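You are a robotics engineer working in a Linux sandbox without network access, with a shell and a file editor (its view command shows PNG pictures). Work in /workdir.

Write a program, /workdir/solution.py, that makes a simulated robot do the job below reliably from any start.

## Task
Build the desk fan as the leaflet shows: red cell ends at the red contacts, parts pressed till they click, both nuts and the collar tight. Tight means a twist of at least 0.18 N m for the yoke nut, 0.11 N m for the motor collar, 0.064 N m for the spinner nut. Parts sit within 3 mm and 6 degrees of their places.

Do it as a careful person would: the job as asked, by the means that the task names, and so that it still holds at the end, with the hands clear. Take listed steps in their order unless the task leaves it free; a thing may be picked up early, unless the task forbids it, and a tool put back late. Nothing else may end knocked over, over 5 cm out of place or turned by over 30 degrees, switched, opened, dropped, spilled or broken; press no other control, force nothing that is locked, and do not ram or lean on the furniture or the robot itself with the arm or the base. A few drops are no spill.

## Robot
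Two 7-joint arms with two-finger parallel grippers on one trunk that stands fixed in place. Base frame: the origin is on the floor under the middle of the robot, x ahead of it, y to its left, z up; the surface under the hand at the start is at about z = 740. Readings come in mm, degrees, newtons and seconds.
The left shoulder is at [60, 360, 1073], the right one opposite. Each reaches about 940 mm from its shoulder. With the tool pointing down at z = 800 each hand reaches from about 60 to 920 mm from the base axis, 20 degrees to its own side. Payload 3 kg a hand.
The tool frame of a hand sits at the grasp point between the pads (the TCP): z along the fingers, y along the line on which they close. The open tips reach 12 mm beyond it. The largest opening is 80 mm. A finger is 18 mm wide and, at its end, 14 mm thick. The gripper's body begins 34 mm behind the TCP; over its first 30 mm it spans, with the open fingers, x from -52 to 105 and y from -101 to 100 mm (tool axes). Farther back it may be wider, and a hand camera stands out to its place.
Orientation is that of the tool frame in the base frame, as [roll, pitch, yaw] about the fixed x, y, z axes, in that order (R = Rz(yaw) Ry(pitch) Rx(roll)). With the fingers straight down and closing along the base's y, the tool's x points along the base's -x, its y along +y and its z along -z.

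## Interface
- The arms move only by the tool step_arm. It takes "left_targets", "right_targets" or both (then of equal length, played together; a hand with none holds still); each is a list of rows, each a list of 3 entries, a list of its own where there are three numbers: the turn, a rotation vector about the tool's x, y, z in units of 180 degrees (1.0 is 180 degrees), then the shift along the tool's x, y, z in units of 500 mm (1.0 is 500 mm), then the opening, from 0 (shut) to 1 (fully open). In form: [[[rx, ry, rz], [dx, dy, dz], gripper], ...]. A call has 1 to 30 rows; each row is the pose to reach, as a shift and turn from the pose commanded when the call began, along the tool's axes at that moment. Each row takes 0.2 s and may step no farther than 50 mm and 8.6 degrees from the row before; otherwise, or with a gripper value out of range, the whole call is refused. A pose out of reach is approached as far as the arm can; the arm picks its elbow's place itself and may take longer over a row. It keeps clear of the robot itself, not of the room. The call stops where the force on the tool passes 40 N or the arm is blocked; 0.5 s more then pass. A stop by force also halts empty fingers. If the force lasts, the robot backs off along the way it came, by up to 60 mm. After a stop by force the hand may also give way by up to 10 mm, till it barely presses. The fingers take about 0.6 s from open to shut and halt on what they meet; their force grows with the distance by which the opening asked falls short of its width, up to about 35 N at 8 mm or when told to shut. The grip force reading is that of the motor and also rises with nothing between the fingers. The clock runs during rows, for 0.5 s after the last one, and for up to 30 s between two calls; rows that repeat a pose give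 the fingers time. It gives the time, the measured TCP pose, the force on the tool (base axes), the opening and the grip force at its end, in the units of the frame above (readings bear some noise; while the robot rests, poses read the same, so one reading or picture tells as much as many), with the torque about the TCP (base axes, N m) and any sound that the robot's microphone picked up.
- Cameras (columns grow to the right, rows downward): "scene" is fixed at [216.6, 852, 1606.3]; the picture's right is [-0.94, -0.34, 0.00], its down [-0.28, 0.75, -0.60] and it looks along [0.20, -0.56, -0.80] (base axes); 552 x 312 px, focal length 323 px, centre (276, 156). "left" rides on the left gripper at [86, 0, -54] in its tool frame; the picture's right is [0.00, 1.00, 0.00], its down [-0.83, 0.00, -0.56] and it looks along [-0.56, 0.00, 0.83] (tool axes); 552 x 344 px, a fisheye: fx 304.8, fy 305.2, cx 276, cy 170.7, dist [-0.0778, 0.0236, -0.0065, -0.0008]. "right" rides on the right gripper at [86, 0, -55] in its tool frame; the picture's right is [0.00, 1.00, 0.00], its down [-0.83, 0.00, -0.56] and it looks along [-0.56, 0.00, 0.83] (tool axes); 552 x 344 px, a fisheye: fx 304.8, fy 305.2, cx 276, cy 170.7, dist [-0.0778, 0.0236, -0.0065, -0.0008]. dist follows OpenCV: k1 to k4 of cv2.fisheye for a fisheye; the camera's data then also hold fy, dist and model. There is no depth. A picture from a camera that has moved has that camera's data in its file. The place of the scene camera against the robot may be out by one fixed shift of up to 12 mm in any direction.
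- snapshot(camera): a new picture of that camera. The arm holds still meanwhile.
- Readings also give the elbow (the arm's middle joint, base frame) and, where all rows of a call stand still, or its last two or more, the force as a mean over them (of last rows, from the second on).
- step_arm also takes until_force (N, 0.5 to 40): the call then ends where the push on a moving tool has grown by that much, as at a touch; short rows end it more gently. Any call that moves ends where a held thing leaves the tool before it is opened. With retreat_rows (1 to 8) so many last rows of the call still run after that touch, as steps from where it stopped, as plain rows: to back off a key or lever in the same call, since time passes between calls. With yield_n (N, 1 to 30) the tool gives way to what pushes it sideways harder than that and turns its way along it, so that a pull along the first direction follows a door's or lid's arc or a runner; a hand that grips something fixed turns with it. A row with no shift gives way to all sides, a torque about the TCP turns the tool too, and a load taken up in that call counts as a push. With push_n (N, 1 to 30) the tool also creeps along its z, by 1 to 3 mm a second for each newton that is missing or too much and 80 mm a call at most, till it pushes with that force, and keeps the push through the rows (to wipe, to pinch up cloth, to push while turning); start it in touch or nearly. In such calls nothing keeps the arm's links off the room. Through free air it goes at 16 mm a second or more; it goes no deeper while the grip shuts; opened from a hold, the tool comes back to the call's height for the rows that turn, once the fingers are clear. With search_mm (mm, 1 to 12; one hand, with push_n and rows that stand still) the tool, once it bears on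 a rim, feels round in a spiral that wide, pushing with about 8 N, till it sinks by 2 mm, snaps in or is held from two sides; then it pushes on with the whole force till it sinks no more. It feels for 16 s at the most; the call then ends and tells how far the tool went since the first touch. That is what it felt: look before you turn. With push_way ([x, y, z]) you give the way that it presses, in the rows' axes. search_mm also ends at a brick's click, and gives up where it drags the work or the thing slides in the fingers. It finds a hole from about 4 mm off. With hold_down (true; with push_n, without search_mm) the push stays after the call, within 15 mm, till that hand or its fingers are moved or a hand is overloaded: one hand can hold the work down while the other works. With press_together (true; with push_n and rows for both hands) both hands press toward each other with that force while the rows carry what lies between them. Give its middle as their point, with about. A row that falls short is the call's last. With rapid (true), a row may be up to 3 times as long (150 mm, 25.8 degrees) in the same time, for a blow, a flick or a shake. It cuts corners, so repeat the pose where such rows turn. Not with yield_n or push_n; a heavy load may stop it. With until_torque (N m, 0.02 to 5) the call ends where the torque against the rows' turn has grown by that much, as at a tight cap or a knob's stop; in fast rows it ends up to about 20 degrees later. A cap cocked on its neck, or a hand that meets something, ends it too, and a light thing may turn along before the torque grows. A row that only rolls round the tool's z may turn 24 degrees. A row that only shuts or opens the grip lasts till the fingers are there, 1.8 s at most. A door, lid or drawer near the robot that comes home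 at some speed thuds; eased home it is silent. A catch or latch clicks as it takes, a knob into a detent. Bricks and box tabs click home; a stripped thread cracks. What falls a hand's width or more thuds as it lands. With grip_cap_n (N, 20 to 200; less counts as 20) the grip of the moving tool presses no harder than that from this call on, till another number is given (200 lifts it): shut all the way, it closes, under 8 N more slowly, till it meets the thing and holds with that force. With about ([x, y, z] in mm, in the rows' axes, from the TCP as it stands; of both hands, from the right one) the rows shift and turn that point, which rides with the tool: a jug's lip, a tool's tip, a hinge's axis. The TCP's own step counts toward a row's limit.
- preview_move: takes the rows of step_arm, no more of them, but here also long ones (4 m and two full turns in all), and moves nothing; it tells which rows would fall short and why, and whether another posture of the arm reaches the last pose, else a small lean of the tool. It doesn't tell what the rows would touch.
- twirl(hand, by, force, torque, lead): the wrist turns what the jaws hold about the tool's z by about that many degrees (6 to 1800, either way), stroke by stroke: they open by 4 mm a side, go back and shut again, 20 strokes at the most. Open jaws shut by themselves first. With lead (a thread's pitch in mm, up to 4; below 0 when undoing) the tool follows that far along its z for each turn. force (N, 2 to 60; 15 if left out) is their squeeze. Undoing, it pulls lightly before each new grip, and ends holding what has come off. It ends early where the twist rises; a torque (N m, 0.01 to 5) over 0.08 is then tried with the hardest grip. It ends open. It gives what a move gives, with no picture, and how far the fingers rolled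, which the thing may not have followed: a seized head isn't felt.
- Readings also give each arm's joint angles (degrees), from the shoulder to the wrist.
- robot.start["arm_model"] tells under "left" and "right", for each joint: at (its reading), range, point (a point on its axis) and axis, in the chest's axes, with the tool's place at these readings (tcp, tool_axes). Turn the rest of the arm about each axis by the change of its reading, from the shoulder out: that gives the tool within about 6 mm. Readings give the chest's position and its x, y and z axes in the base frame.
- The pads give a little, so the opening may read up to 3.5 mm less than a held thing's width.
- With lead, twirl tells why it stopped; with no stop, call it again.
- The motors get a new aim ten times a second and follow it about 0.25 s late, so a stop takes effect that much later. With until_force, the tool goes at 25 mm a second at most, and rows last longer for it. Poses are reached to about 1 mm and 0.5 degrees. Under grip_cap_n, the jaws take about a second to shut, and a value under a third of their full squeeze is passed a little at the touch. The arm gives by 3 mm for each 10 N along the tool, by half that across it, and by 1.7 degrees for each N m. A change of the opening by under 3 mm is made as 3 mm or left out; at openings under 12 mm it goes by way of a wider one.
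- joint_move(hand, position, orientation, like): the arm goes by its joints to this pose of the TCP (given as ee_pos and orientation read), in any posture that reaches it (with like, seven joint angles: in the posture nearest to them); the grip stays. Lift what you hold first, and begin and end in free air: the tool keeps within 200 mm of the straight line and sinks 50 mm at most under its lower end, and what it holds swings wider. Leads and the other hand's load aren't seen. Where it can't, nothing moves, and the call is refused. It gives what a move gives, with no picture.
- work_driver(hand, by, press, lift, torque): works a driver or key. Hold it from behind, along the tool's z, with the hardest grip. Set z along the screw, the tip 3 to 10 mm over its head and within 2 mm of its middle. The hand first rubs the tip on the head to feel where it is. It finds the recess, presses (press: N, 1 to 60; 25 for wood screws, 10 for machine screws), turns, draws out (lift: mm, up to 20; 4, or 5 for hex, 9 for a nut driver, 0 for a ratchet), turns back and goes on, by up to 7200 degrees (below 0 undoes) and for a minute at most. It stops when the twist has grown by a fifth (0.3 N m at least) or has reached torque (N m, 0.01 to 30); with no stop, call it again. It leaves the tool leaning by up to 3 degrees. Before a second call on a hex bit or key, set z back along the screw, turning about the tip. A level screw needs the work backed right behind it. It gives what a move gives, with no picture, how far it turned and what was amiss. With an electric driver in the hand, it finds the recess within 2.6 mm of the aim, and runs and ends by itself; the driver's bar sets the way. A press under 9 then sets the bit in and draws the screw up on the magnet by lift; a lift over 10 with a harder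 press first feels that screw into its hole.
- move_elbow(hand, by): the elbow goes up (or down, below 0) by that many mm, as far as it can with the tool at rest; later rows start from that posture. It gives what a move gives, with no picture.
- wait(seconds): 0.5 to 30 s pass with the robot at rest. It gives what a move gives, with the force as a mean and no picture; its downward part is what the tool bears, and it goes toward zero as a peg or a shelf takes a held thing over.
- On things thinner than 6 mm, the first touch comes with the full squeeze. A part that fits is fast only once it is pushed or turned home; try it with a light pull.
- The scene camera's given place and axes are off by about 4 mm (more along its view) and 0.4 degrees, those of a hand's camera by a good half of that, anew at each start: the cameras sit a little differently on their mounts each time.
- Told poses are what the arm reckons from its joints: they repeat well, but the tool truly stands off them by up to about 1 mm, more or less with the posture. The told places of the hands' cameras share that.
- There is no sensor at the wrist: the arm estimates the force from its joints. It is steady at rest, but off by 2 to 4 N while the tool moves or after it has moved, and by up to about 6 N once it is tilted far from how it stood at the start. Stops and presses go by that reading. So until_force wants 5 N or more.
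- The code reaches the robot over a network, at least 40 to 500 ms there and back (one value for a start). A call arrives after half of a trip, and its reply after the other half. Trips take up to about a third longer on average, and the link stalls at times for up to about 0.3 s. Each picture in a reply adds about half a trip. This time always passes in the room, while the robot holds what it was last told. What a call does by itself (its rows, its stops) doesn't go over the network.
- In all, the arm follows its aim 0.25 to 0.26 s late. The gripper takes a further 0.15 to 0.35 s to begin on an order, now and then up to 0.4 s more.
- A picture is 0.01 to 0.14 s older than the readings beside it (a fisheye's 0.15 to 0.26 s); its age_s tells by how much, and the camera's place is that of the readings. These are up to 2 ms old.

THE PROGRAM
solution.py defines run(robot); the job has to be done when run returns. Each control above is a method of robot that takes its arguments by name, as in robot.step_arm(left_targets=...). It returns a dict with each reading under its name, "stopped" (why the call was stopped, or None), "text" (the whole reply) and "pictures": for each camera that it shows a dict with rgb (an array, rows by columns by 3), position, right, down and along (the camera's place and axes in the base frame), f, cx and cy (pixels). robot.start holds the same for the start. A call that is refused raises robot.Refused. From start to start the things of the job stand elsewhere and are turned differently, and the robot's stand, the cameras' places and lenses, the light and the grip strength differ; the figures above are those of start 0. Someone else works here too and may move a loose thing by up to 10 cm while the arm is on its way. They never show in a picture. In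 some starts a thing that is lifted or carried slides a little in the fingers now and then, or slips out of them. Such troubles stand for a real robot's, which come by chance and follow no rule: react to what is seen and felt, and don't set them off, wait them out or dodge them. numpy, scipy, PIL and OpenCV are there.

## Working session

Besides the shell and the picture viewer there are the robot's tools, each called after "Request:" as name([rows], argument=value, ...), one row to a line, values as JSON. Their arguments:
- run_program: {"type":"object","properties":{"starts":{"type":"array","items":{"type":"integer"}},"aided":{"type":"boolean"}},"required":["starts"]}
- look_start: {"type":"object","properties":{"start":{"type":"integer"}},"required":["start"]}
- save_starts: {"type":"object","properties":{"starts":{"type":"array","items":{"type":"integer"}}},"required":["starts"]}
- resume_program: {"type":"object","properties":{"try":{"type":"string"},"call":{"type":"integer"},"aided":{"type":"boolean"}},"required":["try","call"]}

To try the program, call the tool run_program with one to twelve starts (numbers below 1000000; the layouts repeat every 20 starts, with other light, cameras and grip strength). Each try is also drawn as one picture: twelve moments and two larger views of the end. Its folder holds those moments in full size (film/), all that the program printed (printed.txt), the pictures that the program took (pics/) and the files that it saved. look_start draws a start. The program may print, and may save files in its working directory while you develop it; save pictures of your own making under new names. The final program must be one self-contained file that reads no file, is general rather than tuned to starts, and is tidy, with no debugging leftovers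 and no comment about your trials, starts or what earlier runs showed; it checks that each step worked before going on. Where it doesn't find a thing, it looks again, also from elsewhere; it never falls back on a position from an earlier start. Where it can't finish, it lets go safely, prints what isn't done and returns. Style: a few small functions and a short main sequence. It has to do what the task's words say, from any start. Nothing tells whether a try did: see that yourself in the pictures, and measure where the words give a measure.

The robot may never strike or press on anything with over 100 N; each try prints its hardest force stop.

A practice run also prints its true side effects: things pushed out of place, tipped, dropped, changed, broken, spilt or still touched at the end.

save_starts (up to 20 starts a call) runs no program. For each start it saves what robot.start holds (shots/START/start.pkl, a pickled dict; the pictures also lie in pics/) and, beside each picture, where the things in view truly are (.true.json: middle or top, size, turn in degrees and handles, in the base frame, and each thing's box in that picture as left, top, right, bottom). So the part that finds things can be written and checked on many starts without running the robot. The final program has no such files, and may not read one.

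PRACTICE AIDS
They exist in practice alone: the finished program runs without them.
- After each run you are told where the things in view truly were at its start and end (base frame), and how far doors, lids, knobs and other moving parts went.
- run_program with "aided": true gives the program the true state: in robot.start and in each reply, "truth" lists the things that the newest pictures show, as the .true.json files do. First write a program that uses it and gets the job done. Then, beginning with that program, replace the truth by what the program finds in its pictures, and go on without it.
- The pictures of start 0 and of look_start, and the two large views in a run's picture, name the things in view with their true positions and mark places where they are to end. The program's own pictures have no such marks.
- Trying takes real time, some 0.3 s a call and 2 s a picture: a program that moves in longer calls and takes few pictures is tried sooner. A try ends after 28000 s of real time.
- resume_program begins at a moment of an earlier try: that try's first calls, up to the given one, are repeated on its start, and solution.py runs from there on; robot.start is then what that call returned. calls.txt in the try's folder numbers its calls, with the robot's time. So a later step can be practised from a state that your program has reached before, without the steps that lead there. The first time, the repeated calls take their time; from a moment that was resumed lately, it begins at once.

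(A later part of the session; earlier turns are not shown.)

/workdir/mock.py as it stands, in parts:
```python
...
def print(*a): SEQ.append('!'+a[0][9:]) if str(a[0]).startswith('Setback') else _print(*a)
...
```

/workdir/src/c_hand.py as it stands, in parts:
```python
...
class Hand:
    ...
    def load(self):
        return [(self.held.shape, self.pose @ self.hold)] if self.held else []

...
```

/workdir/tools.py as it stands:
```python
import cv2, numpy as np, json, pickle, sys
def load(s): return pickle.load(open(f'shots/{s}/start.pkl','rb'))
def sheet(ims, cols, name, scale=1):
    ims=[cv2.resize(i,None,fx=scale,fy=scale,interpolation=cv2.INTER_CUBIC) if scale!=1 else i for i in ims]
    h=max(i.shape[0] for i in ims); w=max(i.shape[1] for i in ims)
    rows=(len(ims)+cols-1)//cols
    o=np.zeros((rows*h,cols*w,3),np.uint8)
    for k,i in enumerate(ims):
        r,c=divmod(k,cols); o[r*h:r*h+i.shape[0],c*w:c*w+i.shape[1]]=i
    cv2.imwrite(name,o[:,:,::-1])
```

```bash
cd /workdir; cat src/g_work.py src/h_job.py src/z_main.py
```

```text
# ---------------------------------------------------------------- looking

def measure(bench, part, views, freedom, least=0.0, starts=(), paints=False, reaches=(10, 6, 4, 3, 2), **options):
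    """Corrects a part's pose from pictures, beginning at that pose and at other starts.

    The best fit counts; it has to show at least so much of the part's edges, or of its edges and paints."""
    others = [thing.item for thing in bench.things([part, *part.riders]) if apart(thing.pose, part.pose) < 250]
    fits = []
    for start in (part.pose, *starts):
        motion, share = fit(part.items(start), views, freedom, others, reaches=reaches, **options)
        fits.append((share * (paint_share(part.items(motion @ start), views, others) if paints else 1), motion @ start))
    score, pose = max(fits, key=lambda entry: entry[0])
    check(score >= least, f"the {part.name} is not where it should be")
    part.move_to(pose)
    return score


def on_table(part, spread, lift=0.0):
    """The freedom of a part that slides and turns on the table. With lift, several views also tell its height."""
    return spread, spread, lift, 0, 0, spread * (len(part.rests()) > 1)


def viewpoints(bench, hand, target, distance, yaws):
    """Tool poses from which a hand's camera looks at a point."""
    cloud = bench.cloud()
    for yaw in yaws:
        for tilt in (10, 25, -10, 40):
            tool = turn(z=hand.chain.bearing(shift(*target)) - hand.chain.sense * yaw) @ turn(y=tilt) @ DOWN
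            tool = shift(*(target - apply(tool, CAMERA + distance * GAZE))) @ tool
            if bench.can_stand(hand, raised(tool, -25), 80, cloud):
                yield tool
                break


def look_round(bench, hands, target, distance, count):
    """Pictures of a point from several sides, by the first of the hands that can take enough."""
    yaws = (0, 90, -90, 170, 45, -45) if count > 2 else (60, -40, 0, 120, -90)
    choices = [(hand, list(islice(viewpoints(bench, hand, target, far, yaws), count))) for far in (distance, distance + 50) for hand in hands]
    hand, tools = max(choices, key=lambda choice: min(len(choice[1]), 2 + count // 4))
    check(tools, "there is no room to look")
    views = []
    for tool in sorted(tools, key=lambda tool: hand.chain.posture(tool)[6]):
        bench.travel(hand, tool, 80)
        views.append(hand.look())
    return views


def survey(bench):
    """Looks over the whole table, each time from other places, and finds the foot and all loose things."""
    aside, views = np.array([(0, 0), (-35, 45), (20, -40)][bench.surveys % 3]), []
    bench.surveys += 1
    for hand, rows in ((bench.right, (-260, 0)), (bench.left, (250, 520))):
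        for y, way in zip(rows, (1, -1)):
            for x, tilt in ((370, 30), (520, 25), (670, 18))[::way]:
                tool = shift(*(x, y) + aside, HIGH) @ turn(y=tilt) @ DOWN
                if hand.chain.slack(hand.chain.posture(tool)) > 3:
                    bench.travel(hand, tool, 80)
                    views.append(hand.look())
    plan = Plan(views)
    bench.leaflet.pose = find_leaflet(plan)
    plan.area = plan.bound(bench.leaflet.pose)
    bench.spots = plan.grid[::12, ::12][ndimage.binary_erosion(plan.area, iterations=30)[::12, ::12]][:, :2]
    found = identify([part for part in bench.parts if part not in bench.foot.riders], plan)
    for part, pose in found.items():
        part.move_to(pose)
    cells = [pose for part, pose in found.items() if part.beds]
    if len(cells) == 2 and apart(*cells) < 50:
        bench.tray.pose = shift(*(cells[0] + cells[1])[:2, 3] / 2, TABLE) @ turn(z=heading(cells[0]))


def all_rests(part):
    """All ways in which a part may rest where it is."""
    middle = span(apply(part.pose, part.cloud))[0]
    return [shift(*(middle - span(apply(rest, part.cloud))[0])) @ rest for rest in part.rests()]


def calibrate(bench, hand, part):
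    """Finds how a hand's camera sits on its mount, from a part seen from all sides and from the fingers."""
    check(part.pose is not None, f"the {part.name} was not found")
    views = look_round(bench, [hand], part.pose[:3, 3] + 15 * UP, 190, 4)
    loose = 2.5, 2.5, 2.5, 0.3, 0.3, 0.3
    measure(bench, part, views, on_table(part, 5), mount_freedom=loose, reaches=(16, 12, 8))
    measure(bench, part, views[::2], on_table(part, 3), starts=all_rests(part), paints=True)
    measure(bench, part, views, on_table(part, 3), 0.7, mount_freedom=loose, reaches=(8, 6, 4, 3, 2, 2))
    hand.mount_error = inv(views[0].told) @ views[0].pose


def inspect(bench, part):
    """Looks closely at a loose part, to be sure that it is there and how it lies."""
    check(part.pose is not None, f"the {part.name} was not found")
    views = look_round(bench, bench.hands, apply(part.pose, part.cloud).mean(0), 130 + np.ptp(part.cloud, axis=0).max() / 2, 3 if part.lying else 2)
    measure(bench, part, views, on_table(part, 5), 0.3, all_rests(part), paints=True, reaches=(14, 9, 5, 3, 2))
    measure(bench, part, views, on_table(part, 1, 0.5), reaches=(4, 3, 2))


def follow_foot(bench, views, turned=0.0):
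    """Finds the foot with all that is on it again, after it may have slid a little or turned clockwise."""
    starts = [bench.foot.pose @ turn(z=-angle) for angle in np.arange(6, turned + 3, 6)]
    measure(bench, bench.foot, views, on_table(bench.foot, 3, 0.5 * (len(views) > 1)), 0.4, starts, reaches=(12, 8, 5, 3, 2))


# ---------------------------------------------------------------- taking and putting down

def pick(bench, part, move):
    hand, grip = move.hand, inv(part.pose) @ move.pick
    bench.travel(hand, raised(move.pick, 55), move.width + 2 * GAP)
    from_above = hand.look()
    measure(bench, part, [from_above], on_table(part, 2), 0.25, paints=True)
    tool = part.pose @ grip
    hand.approach(tool)
    check(apart(hand.pose, tool) < 2.5, f"the fingers met something on their way to the {part.name}")
    measure(bench, part, [from_above, hand.look()], on_table(part, 1, 0.5), reaches=(5, 3, 2))
    hand.grip(0)
    check(abs(hand.width - move.width + 0.8) < 2.6 and hand.width > 1, f"the fingers missed the {part.name}")
    measure(bench, part, [hand.look()], on_table(part, 1), reaches=(6, 4, 3, 2))
    hand.held, hand.hold, hand.held_width = part, inv(hand.pose) @ part.pose, hand.width
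    hand.way_back = move._replace(place=hand.pose, result=part.pose, home=False)
    hand.rise(30)


def release(hand):
    hand.held = None
    hand.go(hand.eased())
    hand.grip(max(hand.width + 7, 14))
    hand.rise(40)


def put_down(bench, move):
    hand, part = move.hand, move.hand.held
    bench.travel(hand, raised(move.place, 25))
    hand.approach(move.place)
    part.pose = move.result
    release(hand)


def fetch(bench, part):
    """Takes a part with the left hand as it is needed, if need be by way of other places on the table."""
    for _ in range(5):
        inspect(bench, part)
        move = next(filter(None, (bench.plan(part, part.pose, detours) for detours in range(3))), None)
        check(move, f"there is no way to grip the {part.name}")
        pick(bench, part, move)
        if move.home:
            return move
        put_down(bench, move)
    raise Trouble(f"the {part.name} would not stand up")


# ---------------------------------------------------------------- mounting

def line_up(bench, part, move):
    """Brings the held part over its seat. Returns the tool pose at which it is home."""
    hand, seat, views = move.hand, inv(part.onto.pose) @ move.result, []
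    for height in (65, 15):
        bench.travel(hand, raised(move.place, part.entry + height))
        views.append(hand.look())
    part.pose = hand.pose @ hand.hold
    measure(bench, part, views[1:], (0.1, 0.2, 0.5, 0.1, 0.25, 0.1), 0.3, pivot=hand.pose)
    hand.hold = inv(hand.pose) @ part.pose
    measure(bench, bench.foot, views, (0.5, 0.5, 0.2, 0, 0, 0.1), 0.15, reaches=(5, 3, 2))
    goal = part.onto.pose @ seat @ inv(hand.hold)
    hand.approach(raised(goal, part.entry + 2))
    return goal


def sink(hand, goal, within):
    """Lowers the held part until it is within some height of its seat; on a rim it feels for the hole."""
    gap = lambda: hand.pose[2, 3] - goal[2, 3]
    hand.lower(raised(goal, -3), 7)
    for _ in range(4):
        before = gap()
        if gap() > within:
            hand.push(10)
        if before - gap() < 0.8:
            break
    if gap() > within:
        hand.push(12, search_mm=4)
    check(gap() <= within, f"the {hand.held.name} does not go in")


def press(hand):
    """Pushes harder and harder until there is a click."""
    for force in (12, 18, 24, 30):
        if not hand.clicks:
            hand.push(force)


def set_in(bench, part, move):
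    """Sets the held part on its seat, or on the start of its thread, and presses it home if the fingers can."""
    hand = move.hand
    goal = line_up(bench, part, move)
    hand.clicks = 0
    if part.short:
        hand.lower(goal, 7)
        check(hand.pose[2, 3] - goal[2, 3] < 3, f"the {part.name} does not go in")
    elif part.thread:
        sink(hand, raised(goal, part.thread.length), 2.5)
    else:
        sink(hand, goal, 3.5 if part.clicks else 2)
        if part.clicks:
            press(hand)
    log('  gap', part.name, hand.pose[2, 3] - goal[2, 3], (hand.pose - goal)[:2, 3], hand.force, hand.clicks)
    part.pose = raised(goal @ hand.hold, -part.short)
    bench.foot.riders.append(part)
    release(hand)
    part.fast = hand.clicks > 0


def press_with_tips(bench, part):
    """Presses a part home with the shut fingers."""
    hand, cloud = bench.left, bench.cloud([part])
    spot = shift(*part.home[:2, 3], apply(part.pose, part.cloud)[:, 2].max() + 12)
    tools = [spot @ turn(z=heading(part.pose) + yaw) @ turn(y=tilt) @ DOWN for tilt in TILTS[:3] for yaw in ANY_YAW]
    tools.sort(key=lambda tool: hand.chain.strain(tool) + 3 * angle_between(tool, upright(tool)) + angle_between(tool, hand.pose) / 10)
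    tool = next((tool for tool in tools if bench.can_stand(hand, tool, 0, cloud)), None)
    check(tool is not None, f"there is no room to press the {part.name}")
    bench.travel(hand, raised(tool, part.short + 15), 0)
    hand.clicks = 0
    hand.lower(raised(tool, -2), 7)
    check(hand.pose[2, 3] - tool[2, 3] < part.short + 5, f"the {part.name} lies askew")
    press(hand)
    log('  tips', part.name, hand.pose[2, 3] - tool[2, 3], hand.force, hand.clicks)
    part.fast = hand.clicks > 0 or bench.setbacks > 1 and hand.pose[2, 3] - tool[2, 3] < 1
    hand.rise(50)
    check(part.fast, f"the {part.name} did not click")


def stroke_window(bench, hand, part):
    """The tool pose and the angle of the longest stroke for which there is room round a nut."""
    point, width, _ = part.grips[0]
    cloud, angles = bench.cloud([part]), np.arange(0, 360, 2)
    tools = [part.home @ shift(*point) @ DOWN @ turn(z=angle) for angle in angles]
    free = np.array([comes_down(raised(tool, -1.5), width + 9, cloud) for tool in tools])
    for stroke in (70, 46, 26, 22):
        room_for = ndimage.minimum_filter1d(free, stroke // 2 + 4, mode="wrap")
        middles = [tools[k] for k in np.flatnonzero(room_for & np.roll(room_for, 1) | room_for & (stroke < 26))]
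        middles = [tool for tool in middles if hand.chain.strain(tool) < np.inf]
        for middle in sorted(middles, key=hand.chain.strain):
            ends = [middle @ turn(z=side * stroke / 2) for side in SIDES]
            if all(bench.can_stand(hand, end, width + 9, cloud) for end in ends):
                return ends[0], stroke
    raise Trouble(f"there is no room to turn the {part.name}")


def look_at_nut(bench, hand, part, turned):
    """Lifts the hand off a nut and follows the foot. Returns how far the nut is above its seat."""
    hand.rise(70, rest=2)
    view = hand.look()
    follow_foot(bench, [view], turned)
    measure(bench, part, [view], (0, 0, 2, 0, 0, 0), reaches=(6, 4, 3, 2))
    return part.pose[2, 3] - part.home[2, 3]


def tighten(bench, part):
    """Turns a nut down in strokes. The hand pushes as it turns, which holds the foot against the twist."""
    hand, thread, width = bench.left, part.thread, part.grips[0][1]
    opening, readings, twists, start = width + 9, [], [0.0], None
    for count in range(1, 200):
        if start is None:
            start, angle = stroke_window(bench, hand, part)
            bench.travel(hand, raised(start, 70), opening)
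            check(hand.approach(start), f"the fingers met something on their way to the {part.name}")
        firm = twists[-1] > 0.14
        turned = min(angle, 26) if firm else angle
        hand.play([hand.aim] * (5 if firm else 3) + rolls(hand.aim, turned), 0, push_n=thread.push if firm else 6)
        check(abs(hand.width - width) < 4, f"the fingers missed the {part.name}")
        readings.append(hand.torque[2])
        twists.append(readings[-1] - np.median(readings))
        log('  stroke', count, angle, 'firm' * int(firm), 'Tz', readings[-1], twists[-1], 'z', hand.pose[2, 3] - start[2, 3], hand.force, hand.width)
        eased = hand.eased()
        if twists[-1] <= 0.14 and count % 6:
            back = rolls(eased, -turned)
            hand.play([eased] * 2 + back + between(back[-1], start), [0] + [opening] * (len(back) + 1 + len(between(back[-1], start))))
            continue
        hand.play([eased] * 2, [0, opening])
        height, start = look_at_nut(bench, hand, part, turned if twists[-1] > 0.14 else 0), None
        log('  height', height); truth(part.name, 'foot')
        if min(twists[-3:-1]) > 0.14 and min(twists[-2:]) > thread.twist + 0.12:
            part.fast = True
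            return check(height < 2, f"the {part.name} is tight too early")
        check(count * angle < 1.5 * thread.turns * 360 + 200, f"the {part.name} does not get tight")


def confirm(bench, part):
    """Looks at the fan as it is now, to follow the foot and to see that the new part is in its place."""
    top = max(apply(thing.pose, thing.cloud)[:, 2].max() for thing in (bench.foot, *bench.foot.riders))
    views = look_round(bench, [bench.left], np.r_[bench.foot.pose[:2, 3], top - 25], 185, 2)
    follow_foot(bench, views)
    measure(bench, part, views, (0.5, 0.5, 1, 0, 0, 1.0 * (part.spins != ANY_YAW)), paints=True, reaches=(5, 3, 2))
    log('  seat', part.name, (inv(part.onto.pose) @ part.pose)[:3, 3], (inv(part.home) @ part.pose)[:3, 3], round(wrap(heading(inv(part.home) @ part.pose), 180), 1))


def mount(bench, part):
    if part not in bench.foot.riders:
        set_in(bench, part, fetch(bench, part))
    if part.thread and not part.fast:
        tighten(bench, part)
    if part.clicks and not part.fast:
        press_with_tips(bench, part)
    confirm(bench, part)


# ---------------------------------------------------------------- the job

def let_go(bench):
    """Puts back what a hand holds, and lifts the hands off the work."""
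    for hand in bench.hands:
        hand.aim = hand.eased() if hand.force[2] < 4 else hand.aim
        if hand.held:
            hand.grip(0)
            hand.rise(45)
            put_down(bench, hand.way_back)
        elif hand not in bench.parked:
            release(hand)


def insist(bench, step, *things):
    """Does a step. After a setback it lets go, looks over the table anew and tries again."""
    for bench.setbacks in range(7):
        try:
            if bench.setbacks:
                let_go(bench)
                survey(bench)
            return step(bench, *things)
        except (Trouble, bench.left.robot.Refused) as trouble:
            print(f"Setback: {trouble}")
    raise Trouble("too many setbacks")


def find_all(bench):
    if not bench.setbacks:
        survey(bench)
    missing = [part.name for part in bench.parts if part.pose is None]
    check(not missing or bench.setbacks > 1, f"not found: {', '.join(missing)}")


def run(robot):
    bench = Bench(robot)
    to_do = bench.parts[1:]
    try:
        insist(bench, find_all)
        insist(bench, calibrate, bench.right, bench.parts[-2])
        insist(bench, calibrate, bench.left, bench.foot)
        insist(bench, find_all)
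        while to_do:
            insist(bench, mount, to_do[0])
            to_do.pop(0)
    except Trouble:
        print("Not done:", ", ".join(part.name for part in to_do))
    for step in (let_go, lambda bench: bench.park(bench.left)):
        with suppress(Trouble, robot.Refused):
            step(bench)
```

```bash
cd /workdir; cat devbench.py devrun.py full.py mk.sh mock.py mockall.sh sub.py lg.sh dt.sh
```

```text
# dev only: truth -> poses
TRUTH={'desk fan foot':'foot','steel weight':'weight','teal yoke':'yoke','teal rotor':'rotor','green cell':'cell','control board':'board','foot cover':'cover','teal button':'button','speed knob':'knob','yoke nut':'yoke nut','fan drum':'drum','pivot cap':'cap','fan motor':'motor','motor collar':'collar','spinner nut':'spinner nut','fan guard':'guard','hub cap':'badge'}
def truth_poses(part,t):
    c=t['centre'];H=part.cloud[:,2].max()
    if part.name=='cell': return [shift(*c)@turn(z=t['yaw'])@turn(x=-90)]
    if part.lying and t['tilt']>45:
        off=0 if part.name=='board' else 90
        return [part.rested(shift(*c)@turn(z=t['yaw']+off+k)@turn(x=s*part.lying[0])@shift(z=-H/2)) for s,k in (((1,0),(-1,0)) if part.name=='board' else ((1,0),))]
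    return [shift(c[0],c[1],TABLE)@turn(z=t['yaw']+(90 if part.name=='cap' else 0))]
def set_truth(bench,things):
    for name in set(t['name'] for t in things):
        ts=[t for t in things if t['name']==name];ps=[p for p in bench.parts if p.name==TRUTH.get(name,'badge')]
        for p,t in zip(ps,ts): p.pose=truth_poses(p,t)[0]

# ================= dev harness
import pickle,os,time,traceback
np.set_printoptions(precision=1,suppress=True,linewidth=200)
LOG=open('log.txt','w',buffering=1)
DETAIL=open('detail.txt','w',buffering=1)
def log(*a): print(*[f'{x:.2f}' if isinstance(x,float) else x for x in a],file=LOG)
class Spy:
    def __init__(s,robot,n=0): s.r=robot;s.start=robot.start;s.Refused=robot.Refused;s.n=n;s.truth={};s.clock=0;s.note(robot.start);s.verbose=False
    def note(s,rep):
        s.fresh=rep.get('truth',[]);names=set(t['name'] for t in rep.get('truth',[]))
        for n in names: s.truth[n]=[t for t in rep['truth'] if t['name']==n]
    def __getattr__(s,k):
        def f(**kw):
            rep=getattr(s.r,k)(**kw);s.n+=1;s.note(rep);s.clock=rep.get('clock',s.clock)
            extra={a:b for a,b in rep.items() if not a.startswith(('left_','right_','chest','left joints','right joints','stops so')) and a not in('text','pictures','truth','clock','arm_model','taken') and b is not None and not a.startswith('stopped in')}
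            if 'stopped' in extra: extra['stopped']=extra['stopped'][11:].split('; the comm')[0].replace('the force on the tool changed by as much as was asked','touch')
            for sd in('left','right'):
                if (sd+'_targets' in kw or kw.get('hand')==sd) and sd+'_ee_pos' in rep:
                    print(s.n,s.clock,k,sd[0],len(kw.get(sd+'_targets',[])),{a:b for a,b in kw.items() if 'targets' not in a and a not in('push_way','hand','like','position','orientation')} or '',rep[sd+'_ee_pos'],rep[sd+'_orientation'],'F',rep[sd+'_ft_force'],'T',rep[sd+'_torque'],'w',rep[sd+'_gripper_width'],rep[sd+'_gripper_force'],extra or '',file=DETAIL)
            if extra.get('stopped','').endswith('touch') and len(extra)==1: extra=None
            if extra: log('   #',s.n,k,extra)
            return rep
        return f
def overlay(view,items,centre,size,out=400,others=()):
    c=view.project(np.array(centre,float));h=size/2*305/np.linalg.norm(view.eye-centre);s=out/(2*h)
    M=np.array([[s,0,out/2-s*c[0]],[0,s,out/2-s*c[1]]])
    im=cv2.warpAffine(view.rgb,M,(out,out),flags=cv2.INTER_CUBIC).clip(0,255).astype(np.uint8)
    for k,(shape,pose) in enumerate(items):
        P,_=visible_edges(shape,pose,view,[it for j,it in enumerate(items) if j!=k]+list(others))
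        for u in (view.project(apply(pose,P))*s+M[:,2]):
            cv2.circle(im,(int(round(u[0])),int(round(u[1]))),1,[(255,0,255),(255,255,0),(0,255,255)][k%3],-1)
    return im
_fit=fit;FITS=[]
_look=Hand.look
def look(self):
    p=self.listen(self.robot.snapshot(camera=self.side))['pictures'][self.side];p=dict(p,tool=self.pose,width=self.width)
    v=View(p,self.mount_error,self.load());v.n=SPY.n;v.meta={k:x for k,x in p.items() if k!='rgb'};v.meta['mount']=self.mount_error;v.meta['side']=self.side
    v.meta['parts']=[(q.name,q.pose,q in BENCH.foot.riders) for q in BENCH.parts];v.meta['held']=(self.held and BENCH.parts.index(self.held),self.hold)
    v.meta['truth']=SPY.fresh
    META[SPY.n]=v.meta;cv2.imwrite(f'p{SPY.n:04d}.png',p['rgb'][:,:,::-1])
    return v
Hand.look=look;META={}
_measure=measure
def measure(bench,part,views,freedom,*a,**o):
    import sys
    who=sys._getframe(1).f_code.co_name;b=part.pose;t=time.time()
    least=a[0] if a else o.pop('least',0);keep=[(p,p.pose) for p in (part,*part.riders)]
    sh=_measure(bench,part,views,freedom,0,*a[1:],**o);d=part.pose
    pv=o.get('pivot');pv=shift(*b[:3,3]) if pv is None else pv;m=inv(pv)@d@inv(b)@pv
    log('  fit',who,views[0].n,part.name,len(part.riders) or '','share',float(sh),'moved',m[:3,3],rotvec(m),f'z{part.rested(d)[2,3]-d[2,3]:+.1f}' if freedom[2] and who in('pick','inspect','follow_foot','line_up') and part is not bench.left.held else '',f'{time.time()-t:.0f}s' if time.time()-t>3 else '',err(part,views[-1]))
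    for v in views: FITS.append((v.n,[(bench.parts.index(p),p.pose) for p in (part,*part.riders)],sh))
    if sh<least:
        for p,q in keep: p.pose=q
        raise Trouble(f"the {part.name} is not where it should be")
    return sh
def centre(part,pose=None):
    c=(part.cloud.min(0)+part.cloud.max(0))/2;return apply(part.pose if pose is None else pose,c)
def err(part,view):
    ts=[t for t in view.meta['truth'] if TRUTH.get(t['name'])==part.name]
    if not ts: return ''
    c=centre(part);t=min(ts,key=lambda t:np.linalg.norm(c-t['centre']))
    return f"err {c-t['centre']}"+(f" y{wrap(heading(part.pose)-t['yaw'],90):.1f}" if part.spins!=ANY_YAW else '')+(f" tilt{t['tilt']}" if t['tilt'] else '')
_print=print
def print(*a,**k):
    if not k: log('!!',*a)
    _print(*a,**k)
_fetch,_pick,_mount=fetch,pick,mount
def pick(b,part,move,*a):
    tl=lambda T:round(np.degrees(np.arcsin(T[2,0])))
    log(' pick',part.name,move.hand.side,'tilt',tl(move.pick),tl(move.place),'home' if move.home else move.place[:2,3]);_pick(b,part,move,*a);log('   width',move.hand.width)
def mount(b,part):
    save_state(b,'before '+part.name)
    try: _mount(b,part)
    except Trouble: log(traceback.format_exc().splitlines()[-7:-1:2] if 0 else '');raise
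HK=('aim','opening','mount_error','hold','held_width','clicks','pose','joints','width','force','torque')
def save_state(bench,name):
    ix=lambda p:p and bench.parts.index(p)
    st=dict(n=SPY.n,start={k:v for k,v in START.items() if k!='pictures'},parts=[p.pose for p in bench.parts],fast=[p.fast for p in bench.parts],riders=[ix(p) for p in bench.foot.riders],fix=[f.pose for f in bench.fixtures],spots=bench.spots,
      surveys=bench.surveys,hands=[({k:getattr(h,k) for k in HK},ix(h.held),h in bench.parked) for h in bench.hands])
    pickle.dump(st,open(f'state{SPY.n}.pkl','wb'));log('== state',name,'call',SPY.n,'t',float(SPY.clock))
    pickle.dump((META,FITS),open('meta.pkl','wb'))
def restore(b,st):
    for p,a in zip(b.parts,st['parts']): p.pose=a
    for p,a in zip(b.parts,st['fast']): p.fast=a
    b.foot.riders=[b.parts[k] for k in st['riders']]
    for f,a in zip(b.fixtures,st['fix']): f.pose=a
    b.spots,b.surveys=st['spots'],st['surveys']
    for h,(d,held,parked) in zip(b.hands,st['hands']):
        h.__dict__.update(d);h.held=held and b.parts[held]
        if parked: b.parked.add(h)
def begin(robot,state=None):
    global SPY,BENCH,START
    st=state and pickle.loads(__import__('base64').b64decode(state))
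    SPY=Spy(robot,st['n'] if st else 0)
    if st: SPY.start=st['start']
    START=SPY.start;BENCH=b=Bench(SPY)
    if st: restore(b,st)
    return b
def finish():
    pickle.dump((META,FITS),open('meta.pkl','wb'));log('end call',SPY.n,'t',float(SPY.clock))
def tell(hand,goal,what=''):
    e=(hand.pose-goal)[:3,3];log('  ',what,'off',e,'rot',rotvec(hand.pose@inv(goal)),'F',hand.force,'T',np.round(hand.torque*100),'w',hand.width)

def truth(*names):
    log('   truth',[(TRUTH.get(n,n),t['centre'],t['yaw'],t['tilt']) for n,ts in SPY.truth.items() if TRUTH.get(n) in names for t in ts])
def run(robot):
    b=begin(robot,STATE)
    try:
        if not STATE:
            insist(b,find_all);insist(b,calibrate,b.right,b.parts[-2]);insist(b,calibrate,b.left,b.foot);insist(b,find_all)
        for part in b.parts[1:]:
            if part not in b.foot.riders or (part.thread or part.clicks) and not part.fast: insist(b,mount,part)
        save_state(b,'done');b.park(b.left)
    except Exception: log(traceback.format_exc())
    finish()
#!/bin/bash
# mk.sh main.py [state.pkl]
export LC_ALL=C; cd /workdir; cat src/[a-y]*_*.py devbench.py devrun.py $1 > solution.py
if [ -n "$2" ]; then echo "STATE='$(base64 -w0 $2)'" >> solution.py; else echo "STATE=None" >> solution.py; fi
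python3 -m py_compile solution.py
# mock.py STARTS : the whole job on an ideal kinematic robot (planner and logic test)
exec(open("dev.py").read())
exec(open('devbench.py').read())
import time,json,traceback,os
V=os.environ.get('V')
def log(*a):
    if V: print(*a)
def truth(*a): pass
class Mock:
    class Refused(Exception): pass
    def __init__(s,n):
        s.start=load(n);s.st={k:v for k,v in s.start.items() if k!='pictures'};s.clock=0;s.n=0;s.turned=0;s.swings=0;s.short=[]
    def attach(s,b): s.b=b;s.aim={h.side:h.pose for h in b.hands};s.j={h.side:h.joints for h in b.hands};s.want=30
    def reply(s,h,w=None,**k):
        T=s.aim[h.side];s.n+=1
        s.st.update({h.side+'_ee_pos':T[:3,3],h.side+'_orientation':Rotation.from_matrix(T[:3,:3]).as_euler('xyz',degrees=True),h.side+'_joint angles':s.j[h.side]})
        if w is not None: s.st[h.side+'_gripper_width']=w if w>0 else s.want
        return dict(s.st,stopped=None,**k)
    def step_arm(s,**k):
        h=s.b.left if 'left_targets' in k else s.b.right;rows=k[h.side+'_targets'];A=s.aim[h.side];prev=A;assert 1<=len(rows)<=30
        for r,d,w in rows:
            T=A@shift(*np.array(d)*500)@turn(*np.array(r)*180);rv=rotvec(inv(prev)@T);assert 0<=w<=1
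            assert apart(T,prev)<=50 and (np.linalg.norm(rv)<=8.6 or np.linalg.norm(rv[:2])<.01 and apart(T,prev)<.01 and abs(rv[2])<=24),(apart(T,prev),rv)
            j=h.chain.solve(T,s.j[h.side]);prev=T
            if j is None: s.short.append(T[:3,3].round())
            else: s.j[h.side]=j
        s.aim[h.side]=T;s.clock+=.2*len(rows)+.8
        if 'push_n' in k: s.turned+=max(0,rotvec(inv(A)@T)[2])
        s.st['left_torque']=[0,0,.5*('push_n' in k and s.turned>400)]
        return s.reply(h,w*80,heard='snap' if 'push_n' in k else None)
    def joint_move(s,hand,position,orientation,like):
        h=getattr(s.b,hand);T=shift(*position);T[:3,:3]=Rotation.from_euler('xyz',orientation,degrees=True).as_matrix();s.aim[hand]=T;s.j[hand]=np.array(like);s.clock+=5;s.swings+=1
        return s.reply(h)
Hand.look=lambda s:None
def measure(bench,part,*a,**k):
    if k.get('pivot') is None and not part.riders and part in bench.foot.riders: part.pose=raised(part.pose,part.home[2,3]-part.pose[2,3])
    return 1
def calibrate(bench,hand,part): look_round(bench, [hand], part.pose[:3, 3] + 15 * UP, 190, 4)
def survey(b):
    if b.spots is None:
        th={}
        for c in('left','right','scene'):
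            for t in json.load(open(f'shots/{S}/pics/000_{c}.true.json'))['things']: th[t['name'],tuple(t['centre'])]=t
        set_truth(b,[t for t in th.values() if t['name'] in TRUTH])
        L=[t for t in th.values() if t['name']=='leaflet']
        F=b.foot.pose
        b.leaflet.pose=(shift(*L[0]['centre'][:2],TABLE)@turn(z=L[0]['yaw']+90)@shift(-85) if L else shift(F[0,3]+160,F[1,3]+50,TABLE))@turn(y=30)
        x0=min(p.pose[0,3] for p in b.parts if p.pose is not None)+20
        g=np.stack(np.meshgrid(np.arange(x0,x0+560,24),np.arange(-380,700,24)),-1).reshape(-1,2);l=apply(turn(z=-heading(b.leaflet.pose)),np.c_[g,0*g[:,0]]-b.leaflet.pose[:3,3])
        b.spots=g[(l[:,0]<-66)|(abs(l[:,1])>280)]
        cells=[p.pose for p in b.parts if p.beds];b.tray.pose = shift(*(cells[0] + cells[1])[:2, 3] / 2, TABLE) @ turn(z=heading(cells[0]))
        for p in b.parts:
            if p.pose is None:
                p.pose=p.rests()[-1];far=cKDTree(b.cloud([p])[:,:2]).query(b.spots)[0]*(b.spots[:,1]<0);p.pose=shift(*b.spots[far.argmax()])@p.pose;OUT.append('?'+p.name)
_pick,_tighten,_win=pick,tighten,stroke_window
def pick(b,part,m):
    tl=lambda T:round(np.degrees(np.arcsin(T[2,0])));R.want=m.width-.8
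    SEQ.append(f'{m.hand.side[0]}{tl(m.pick)}'+(f'/{tl(m.place)}' if tl(m.pick)!=tl(m.place) else ''));_pick(b,part,m)
def tighten(b,p): R.turned=0;_tighten(b,p)
def stroke_window(*a):
    r=_win(*a)
    if f'w{r[1]}' not in SEQ: SEQ.append(f'w{r[1]}')
    return r
_print=print
def print(*a): SEQ.append('!'+a[0][9:]) if str(a[0]).startswith('Setback') else _print(*a)
for S in map(int,sys.argv[1:]):
    R=Mock(S);b=Bench(R);R.attach(b);OUT=[];SEQ=[];T0=time.time()
    try:
        insist(b,find_all);insist(b,calibrate,b.right,b.parts[-2]);insist(b,calibrate,b.left,b.foot)
        for p in b.parts[1:]:
            SEQ=[];t0=time.time()
            try: insist(b,mount,p)
            except Trouble:
                SEQ=['FAIL']+sorted(set(SEQ));p.pose=p.home
                if p not in b.foot.riders: b.foot.riders.append(p)
            if R.short: SEQ.append(f'short{R.short[0]}');R.short=[]
            if SEQ!=['l0'] or time.time()-t0>8: OUT.append(p.name+':'+'>'.join(SEQ)+(f'({time.time()-t0:.0f}s)' if time.time()-t0>8 else ''))
    except Exception: _print(traceback.format_exc().splitlines()[-5:],set(SEQ))
    print(S,f'r{np.linalg.norm(b.foot.pose[:2,3]-[60,360]):.0f} t{R.clock:.0f} sw{R.swings} cpu{time.time()-T0:.0f}',' '.join(OUT))
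(python3 mock.py 0 1 2 3 4 5 6 7 8 9 > v/m0.txt 2>&1 & python3 mock.py 10 11 12 13 14 15 16 17 18 19 > v/m1.txt 2>&1; wait); cat v/m0.txt v/m1.txt | cut -c1-600 | head -40
def sub(f,a,b,n=1):
    f=f if f.startswith(('/','dev','full','show')) else '/workdir/src/'+f
    s=open(f).read();assert s.count(a)>=1,(f,a);open(f,'w').write(s.replace(a,b) if n==0 else s.replace(a,b,n))
#!/bin/bash
# lg.sh run_start [grep pattern]
sed 's/ moved / /; s/share //; s/\[ */[/g; s/  */ /g; s/np.float64//g; s/-0\. /0 /g; s/-0\.\]/0]/g; s/ T \[[^]]*\]//; s/step_arm //; s/(left hand)//' runs/$(printf %03d $((10#${1%_*})))_start${1#*_}/log.txt | cut -c1-${W:-220} | grep -E "${2:-.}"
#!/bin/bash
# dt.sh RUN_START from to
awk -v a=$2 -v b=$3 '$1>=a && $1<=b' runs/$(printf %03d $((10#${1%_*})))_start${1#*_}/detail.txt | sed "s/step_arm //; s/ (left hand)//; s/, / /g; s/'until_force': /u/; s/'push_n': /p/; s/'stopped': //; s/'//g" | cut -c1-${W:-170}
```

```bash
cd /workdir; cat dev.py show.py; cat t9.py; python3 - <<'E'
import pickle
d=pickle.load(open('data/lay0.pkl','rb'));print(type(d),len(d),len(d[0]),d[2].shape)
E
```

```text
import os;os.environ["OMP_NUM_THREADS"]=os.environ["OPENBLAS_NUM_THREADS"]="1"
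import pickle,glob,sys
src=''.join(open(f).read() for f in sorted(glob.glob('/workdir/src/[a-y]*_*.py')))
exec(src)
from tools import sheet,load
np.set_printoptions(precision=2,suppress=True,linewidth=200)
def overlay(view,items,centre,size,out=480,others=()):
    """crop of about size mm around centre with outlines"""
    c=view.project(np.array(centre,float));h=size/2*305/np.linalg.norm(view.eye-centre);s=out/(2*h)
    M=np.array([[s,0,out/2-s*c[0]],[0,s,out/2-s*c[1]]])
    im=cv2.warpAffine(view.rgb,M,(out,out),flags=cv2.INTER_CUBIC).clip(0,255).astype(np.uint8)
    for k,(shape,pose) in enumerate(items):
        P,_=visible_edges(shape,pose,view,[it for j,it in enumerate(items) if j!=k]+list(others))
        for u in (view.project(apply(pose,P))*s+M[:,2]):
            cv2.circle(im,(int(round(u[0])),int(round(u[1]))),1,[(255,0,255),(255,255,0),(0,255,255)][k%3],-1)
    return im
def ortho(view,pose,z,half,px=4,grid=10):
    g=np.arange(-half,half,1/px);X,Y=np.meshgrid(g,-g)
    m=view.project(apply(pose,np.dstack([X,Y,z+0*X]))).astype(np.float32)
    im=cv2.remap(view.rgb,m,None,cv2.INTER_CUBIC).clip(0,255).astype(np.uint8)
    if grid:
      for a in np.arange(-(half//grid)*grid,half,grid):
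        for b in np.arange(-(half//grid)*grid,half,grid):
            cv2.circle(im,(int((a+half)*px),int((b+half)*px)),2 if a==0 or b==0 else 1,(255,0,255),-1)
    return im
def fitdims(make,d0,pose,views,free=(5,5,2,0,0,5),mount=0,reaches=(5,4,3,2,2,2,2),sig=3,others=()):
    """fits the numbers of a shape, with its pose and the mount"""
    d=np.array(d0,float);n=len(d);spread=np.maximum(np.r_[free,np.broadcast_to(mount,6),np.broadcast_to(sig,n)],1e-3);tot=np.zeros(12+n)
    def allpts(d,eye):
        L=[l for s in make(*d) for l in s.outline(eye)];return L
    for reach in reaches:
        R,O,W=[],[],[]
        for v in views:
            eye=apply(inv(pose),v.eye);L=allpts(d,eye);P=np.vstack([l[0] for l in L]);T=np.vstack([l[1] for l in L])
            seen=v.sees(apply(pose,P))
            for s in make(*d): seen&=~s.hides(P,eye)
            for sh,pl in others:
                for s in sh: seen&=~s.hides(apply(inv(pl)@pose,P),apply(inv(pl),v.eye))
            D=[]
            for k in range(n):
                for e in (1e-4,-1e-4):
                    Q=np.vstack([l[0] for l in allpts(d+e*np.eye(n)[k],eye)])
                    if Q.shape==P.shape: break
                D.append((((Q-P)/e)@pose[:3,:3].T)[seen] if Q.shape==P.shape else 0*P[seen])
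            P=apply(pose,P[seen]);o,c,nm=find_edges(v,P,T[seen]@pose[:3,:3].T,reach)
            pull=np.stack([((v.project(P+e)-v.project(P-e))*nm).sum(1) for e in np.eye(3)/2],1);ax=v.pose[:3,:3]
            R.append(np.c_[pull,np.radians(np.cross(P-pose[:3,3],pull)),-pull@ax,-np.radians(np.cross(P-v.eye,pull))@ax,np.array([(pull*a).sum(1) for a in D]).T.reshape(len(P),n)]);O.append(o);W.append(c)
        per=[len(o) for o in O];R,O,W=np.vstack(R),np.concatenate(O),np.concatenate(W);st=np.zeros(12+n)
        for sc in (reach,reach/2,reach/4,reach/4):
            t=W/(1+((O-R@st)/sc)**2)**2;st=np.linalg.solve(R.T@(R*t[:,None])+np.diag(spread**-2.),R.T@(t*O)-tot/spread**2)
        tot+=st;d+=st[12:];pose=shift(*(pose[:3,3]+st[:3]))@turn(*st[3:6])@shift(*-pose[:3,3])@pose
        if np.any(mount):
            for v in views: v.pose=v.pose@shift(*st[6:9])@turn(*st[9:12])
    e=abs(O-R@st)
    print('dims',d,'pose',pose[:3,3],round(heading(pose),2),'med',round(np.median(e[W>.5]),3),'share',round(np.mean((e<1)*np.minimum(1,3*W)),2),'mount',tot[6:12] if np.any(mount) else '')
    return d,pose
# show.py run n:size[:part] ... -> v/a.png ; overlays the fitted poses
from dev import *
import sys
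run=glob.glob(f'runs/{int(sys.argv[1].split("_")[0]):03d}_start'+(sys.argv[1].split('_')[1] if '_' in sys.argv[1] else '*'))[0]
META,FITS=pickle.load(open(run+'/meta.pkl','rb'));parts=make_parts()
def getview(n):
    m=META[n];return View(dict(m,rgb=cv2.imread(f'{run}/p{n:04d}.png')[:,:,::-1]),m['mount'],[(parts[m['held'][0]].shape,m['tool']@m['held'][1])] if m['held'][0] else [])
if __name__=='__main__':
  ims=[]
  for a in sys.argv[2:]:
    a=a.split(':');n=int(a[0]);v=getview(n);m=META[n]
    if len(a)==1: ims.append(v.rgb.astype(np.uint8));continue
    it={k:P for nn,L,sh in FITS if nn==n for k,P in L}
    c=v.tool[:3,3]+v.tool[:3,2]*10
    if len(a)>2 and a[2] not in('','-'):
        k=[i for i,p in enumerate(parts) if p.name.startswith(a[2].rstrip('2'))][-1 if a[2][-1]=='2' else 0];P=it.get(k,m['parts'][k][1]);c=apply(P,parts[k].cloud.mean(0))
    ims.append(overlay(v,[] if a[-1]=='-' else [(parts[k].shape,P) for k,P in it.items()],c,float(a[1]),400))
  sheet(ims,min(4 if ims[0].shape[1]==400 else 3,len(ims)),'v/a.png')
def run(robot):
    b=begin(robot,None);hand=b.left
    try:
        b.park(b.right);rng=np.random.default_rng(int(hand.pose[0,3]*10))
        H=shift(0,0,20)
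        def miss(goal): return ((goal-hand.pose)@H)[:2,3]
        def rad(goal,m): return apply(turn(z=-hand.chain.bearing(goal)),np.r_[m,0])[:2]
        for k in range(7):
            goal=shift(rng.uniform(440,650),rng.uniform(100,280),900)@turn(z=rng.uniform(-100,100))@turn(y=rng.choice([0,0,15,-15]))@DOWN
            for mode in 'ABC':
                b.travel(hand,raised(goal,63),0);b.travel(hand,raised(goal,13),0);out=[]
                if mode=='A':
                    hand.approach(goal);out.append(miss(goal));hand.rise(-4,until_force=7);out.append(miss(goal))
                if mode=='B':
                    side=shift(*apply(turn(z=hand.chain.bearing(goal)),(0,1,0))*3)
                    hand.play([side@side@side@raised(goal,13)]*2);hand.lower(side@raised(goal,5));hand.lower(goal@inv(hand.pose)@hand.aim);out.append(miss(goal));hand.rise(-4,until_force=7);out.append(miss(goal))
                if mode=='C':
                    aim=goal;hand.lower(aim);out.append(miss(goal))
                    for _ in range(5):
                        if np.hypot(*out[-1])<.3: break
                        aim=shift(*.7*out[-1])@aim;hand.play([raised(aim,6)]*2+[raised(aim,3),aim]);out.append(miss(goal))
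                    hand.rise(-4,until_force=7);out.append(miss(goal))
                log(k,mode,*[rad(goal,m) for m in out],'rot',angle_between(hand.pose,goal))
    except Exception: log(traceback.format_exc())
    finish()
<class 'tuple'> 3 19 (775, 2)
```

```bash
cd /workdir; for s in runs/032_start*; do n=${s#runs/032_start}; echo "--- $n"; W=130 ./lg.sh 32_$n '!!|== state|^end' | awk '{printf "%s | ", $0} END{print ""}' | sed 's/== state before //g; s/call //g; s/!! Setback: /!/g; s/ t [0-9.]*//g' | cut -c1-900; done; W=200 ./lg.sh 32_53 '== state' 
```

```text
--- 41
board 76 | !the fingers missed the board | board 119 | !the fingers missed the board | board 160 | !the fingers missed the board | board 201 | !the fingers missed the board | board 242 | !the fingers missed the board | board 286 | !the fingers missed the board | board 329 | !the fingers missed the board | end 341 | 
--- 42
board 77 | !the fingers missed the board | board 120 | !the fingers missed the board | board 161 | !the fingers missed the board | board 202 | !the fingers missed the board | board 245 | !the fingers missed the board | board 288 | !the fingers missed the board | board 329 | !the fingers missed the board | end 341 | 
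--- 46
!not found: motor | board 106 | cell 162 | cell 195 | weight 227 | !the weight is not where it should be | weight 262 | cover 289 | button 320 | knob 348 | yoke 379 | !the yoke is not where it should be | yoke 416 | !the yoke is not where it should be | yoke 451 | yoke nut 480 | drum 790 | cap 817 | !the cap does not go in | cap 899 | cap 949 | !the cap does not go in | cap 1012 | !the cap does not go in | cap 1073 | !the cap does not go in | cap 1135 | motor 1168 | !the motor is not where it should be | motor 1204 | !the motor is not where it should be | motor 1242 | !the motor is not where it should be | motor 1278 | !the motor is not where it should be | motor 1316 | !the motor is not where it should be | motor 1352 | !the motor is not where it should be | motor 1390 | !the motor is not where it should be | end 1396 | 
--- 50
board 77 | cell 129 | cell 179 | weight 229 | !the weight slipped out of the fingers | weight 271 | !there is no room to look | weight 300 | !the weight is not where it should be | weight 334 | !the weight is not where it should be | weight 369 | !the weight is not where it should be | weight 403 | !the weight is not where it should be | weight 438 | !the weight is not where it should be | end 443 | 
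--- 53
board 78 | cell 129 | cell 161 | weight 194 | cover 221 | button 253 | knob 281 | yoke 309 | yoke nut 337 | drum 616 | cap 643 | !the cap is not where it should be | cap 679 | cap 728 | motor 778 | collar 827 | rotor 914 | spinner nut 942 | guard 1090 | badge 1120 | !the badge slipped out of the fingers | badge 1169 | == state done 1207 | end 1208 | 
--- 55
board 76 | cell 127 | cell 177 | weight 227 | !there is no way to grip the weight | weight 260 | !there is no way to grip the weight | weight 293 | !there is no way to grip the weight | weight 326 | !there is no way to grip the weight | weight 359 | !there is no way to grip the weight | weight 392 | !there is no way to grip the weight | weight 425 | !there is no way to grip the weight | end 429 | 
== state before board call 78 t 167.50
== state before cell call 129 t 287.30
== state before cell call 161 t 335.40
== state before weight call 194 t 385.20
== state before cover call 221 t 429.50
== state before button call 253 t 479.40
== state before knob call 281 t 516.60
== state before yoke call 309 t 558.10
== state before yoke nut call 337 t 602.00
== state before drum call 616 t 1167.40
== state before cap call 643 t 1211.30
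== state before cap call 679 t 1274.40
== state before cap call 728 t 1387.20
== state before motor call 778 t 1470.50
== state before collar call 827 t 1555.40
== state before rotor call 914 t 1740.40
== state before spinner nut call 942 t 1782.80
== state before guard call 1090 t 2098.10
== state before badge call 1120 t 2142.70
== state before badge call 1169 t 2232.70
== state done call 1207 t 2322.70
```

```bash
cd /workdir; W=170 ./lg.sh 32_46 | sed -n '/state before cap call 817/,/state before motor call 1204/p' | grep -vE 'fit (pick|follow)' | head -90; cat tr.py
```

```text
== state before cap call 817 t 1841.80
 fit inspect 819 cap 0.51 [9.5 7.4 7.2] [-105.7 -68.9 126.2] err [-0.1 0.7 0.6] y-0.0 tilt90
 fit inspect 819 cap 0.76 [-0.1 -0.2 -1.6] [0. 0 0.] z+1.6 err [-0.3 0.5 -1. ] y0.0 tilt90
 pick cap left tilt -15 51 [539.3 35.9]
 width 30.40
 fit inspect 839 cap 0.42 [0.7 -1.4 0 ] [0. 0. 0.4] err [-0.3 0.6 0.5] y1.4
 fit inspect 839 cap 0.65 [-0.1 0.3 -1.2] [0 0 -0.8] z+1.2 err [-0.4 0.8 -0.6] y0.6
 pick cap left tilt -15 -15 home
 width 30.40
 fit line_up 856 cap 0.53 [0 -0.2 -0.9] [0. 0. 0] err [2.4 -0.6 -0.5] y0.2 tilt1
 fit line_up 854 foot 10 0.73 [0.1 0. -0.1] [0. 0 0.1] z+0.3 err [-0.1 0 0.1] y-0.6
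 # 862 {'the left tool went since the first touch': [-3.0, -3.5, 0.4]}
!! Setback: the cap does not go in
== state before cap call 899 t 2019.50
 fit inspect 902 cap 0.47 [-1.9 0 0 ] [0. 0 -0.3] err [-0.3 0.3 0.6] y1.0 tilt90
 fit inspect 902 cap 0.66 [0.4 -0.3 -1.1] [0 0 -0.8] z+1.1 err [0.2 0 -0.5] y0.1 tilt90
 pick cap left tilt -15 51 [298.8 -179.8]
 width 30.40
 fit inspect 922 cap 0.49 [1.8 -0.6 0 ] [0. 0 179.] err [0.8 0.4 0.5] y-0.9
 fit inspect 922 cap 0.72 [-0.1 -0.1 -1.4] [0. 0. 0.2] z+1.4 err [0.7 0.3 -0.8] y-0.7
 pick cap left tilt 0 0 home
 width 30.80
 fit line_up 938 cap 0.60 [0 0. -0.3] [0. 0. 0.] err [-1.6 0.3 -1.3] y0.1
 fit line_up 936 foot 10 0.49 [0.5 0.6 -0.1] [0 0. 0.] z+0.1 err [-2.2 0. 0.3] y-1.6
 # 941 {'stopped': 'row 1 : touch', 'heard': 'snap'}
 gap cap -0.96 [0 -0.3] [1.6 -3.3 4.2] 1
 fit confirm 947 cap 0.34 [0.7 -0.1 -0.5] [0. 0. 0.2] err [-3.3 0.3 -1.8] y0.3
 seat cap [-81.3 0. 85. ] [0. -0.7 -0.5] 0.20
== state before cap call 949 t 2145.70
 fit inspect 951 cap 0.40 [-1. 1. 0] [0. 0 1.1] err [0.2 0.3 0.5] y-0.0
 fit inspect 951 cap 0.72 [0 0. -1.3] [0 0 -0.1] z+1.3 err [0.1 0.3 -0.7] y-0.2
 pick cap left tilt -15 -15 home
 width 30.40
 fit line_up 968 cap 0.58 [0 -0.2 0.1] [0. 0 0] err [1.2 -0.2 -1.4] y0.6
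 fit line_up 966 foot 11 0.58 [0.2 -0.6 0.4] [0. 0. 0.1] z+1.3 err [-3.1 0.1 -0.9] y-0.9
 # 974 {'the left tool went since the first touch': [-2.6, 4.0, 0.0]}
!! Setback: the cap does not go in
== state before cap call 1012 t 2285.00
 fit inspect 1014 cap 0.52 [0.8 1.9 0 ] [0 0. 1.2] err [-0.7 0.2 -0.4] y0.4
 fit inspect 1014 cap 0.67 [0.1 0.1 -0.4] [0 0 -0.3] z+1.4 err [-0.7 0.3 -0.9] y0.1
 pick cap left tilt -15 -15 home
 width 30.80
 fit line_up 1031 cap 0.52 [0 -0.1 0.3] [0. 0 0] err [2.7 0.3 -1.3] y0.2
 fit line_up 1029 foot 11 0.56 [0.3 1.3 0.1] [0 0 -0.1] z-0.1 err [-0.1 -0.2 0.5] y-1.5
 # 1037 {'the left tool went since the first touch': [-1.9, 3.9, -0.1]}
!! Setback: the cap does not go in
== state before cap call 1073 t 2447.30
 fit inspect 1075 cap 0.50 [-0.6 0.1 0 ] [0 0 -4.2] err [-0.2 0.4 -0.4] y0.4
 fit inspect 1075 cap 0.67 [0 0.1 -0.5] [0 0 0.] z+1.5 err [-0.2 0.5 -0.9] y0.4
 pick cap left tilt -15 -15 home
 width 31.10
 fit line_up 1092 cap 0.58 [0. -0.2 1.9] [0. 0. 0] err [2.5 -0.5 -1. ] y0.6
 fit line_up 1090 foot 11 0.57 [0.9 -0.1 -0.4] [0 0. -0.2] z+0.2 err [-4.5 0.5 0.2] y-1.0
 # 1098 {'the left tool went since the first touch': [-3.8, -3.8, -0.9]}
!! Setback: the cap does not go in
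== state before cap call 1135 t 2610.80
 fit inspect 1137 cap 0.58 [-0.8 0.6 0 ] [0 0 -0.2] err [-0.6 1.1 -0.7] y-0.4
 fit inspect 1137 cap 0.71 [0. 0. -0.2] [0 0 0] z+1.5 err [-0.6 1.1 -1. ] y-0.4
 pick cap left tilt -15 -15 home
 width 30.80
 fit line_up 1154 cap 0.38 [-0.1 -0.1 -1.9] [0. 0 0] err [0.1 -1.2 -1.4] y-1.1 tilt1
 fit line_up 1152 foot 11 0.63 [0.4 0.2 0.1] [0 0 0.] z-0.1 err [-1.7 0.5 0.5] y-1.5
 # 1159 {'heard': 'snap'}
 gap cap -0.66 [1.4 0.1] [5.6 -3. 10.8] 1
 fit confirm 1166 cap 0.41 [-0.2 0 -0.4] [0 0 0] err [-3.5 0.6 -1.4] y0.0
 seat cap [81.8 0 85.1] [0 0.2 -0.4] -0.00
== state before motor call 1168 t 2709.60
 fit inspect 1170 motor 0.26 [-0.9 2.9 0 ] [0 0. 0.4] err [-0.5 1.3 0.4] tilt90
!! Setback: the motor is not where it should be
== state before motor call 1204 t 2781.60
# tr.py RUN_START from to names... : truth in the pictures, only changes
import pickle,sys,glob
r,s=sys.argv[1].split('_');M,F=pickle.load(open(f'runs/{int(r):03d}_start{s}/meta.pkl','rb'));last=None
for n in sorted(M):
    if int(sys.argv[2])<=n<=int(sys.argv[3]):
        L=[(t['name'].split()[-1],*[int(c) for c in t['centre']],int(t['yaw']),t['tilt']) for t in M[n]['truth'] if any(a in t['name'] for a in sys.argv[4:])]
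        if L and L!=last: print(n,*L);last=L
```

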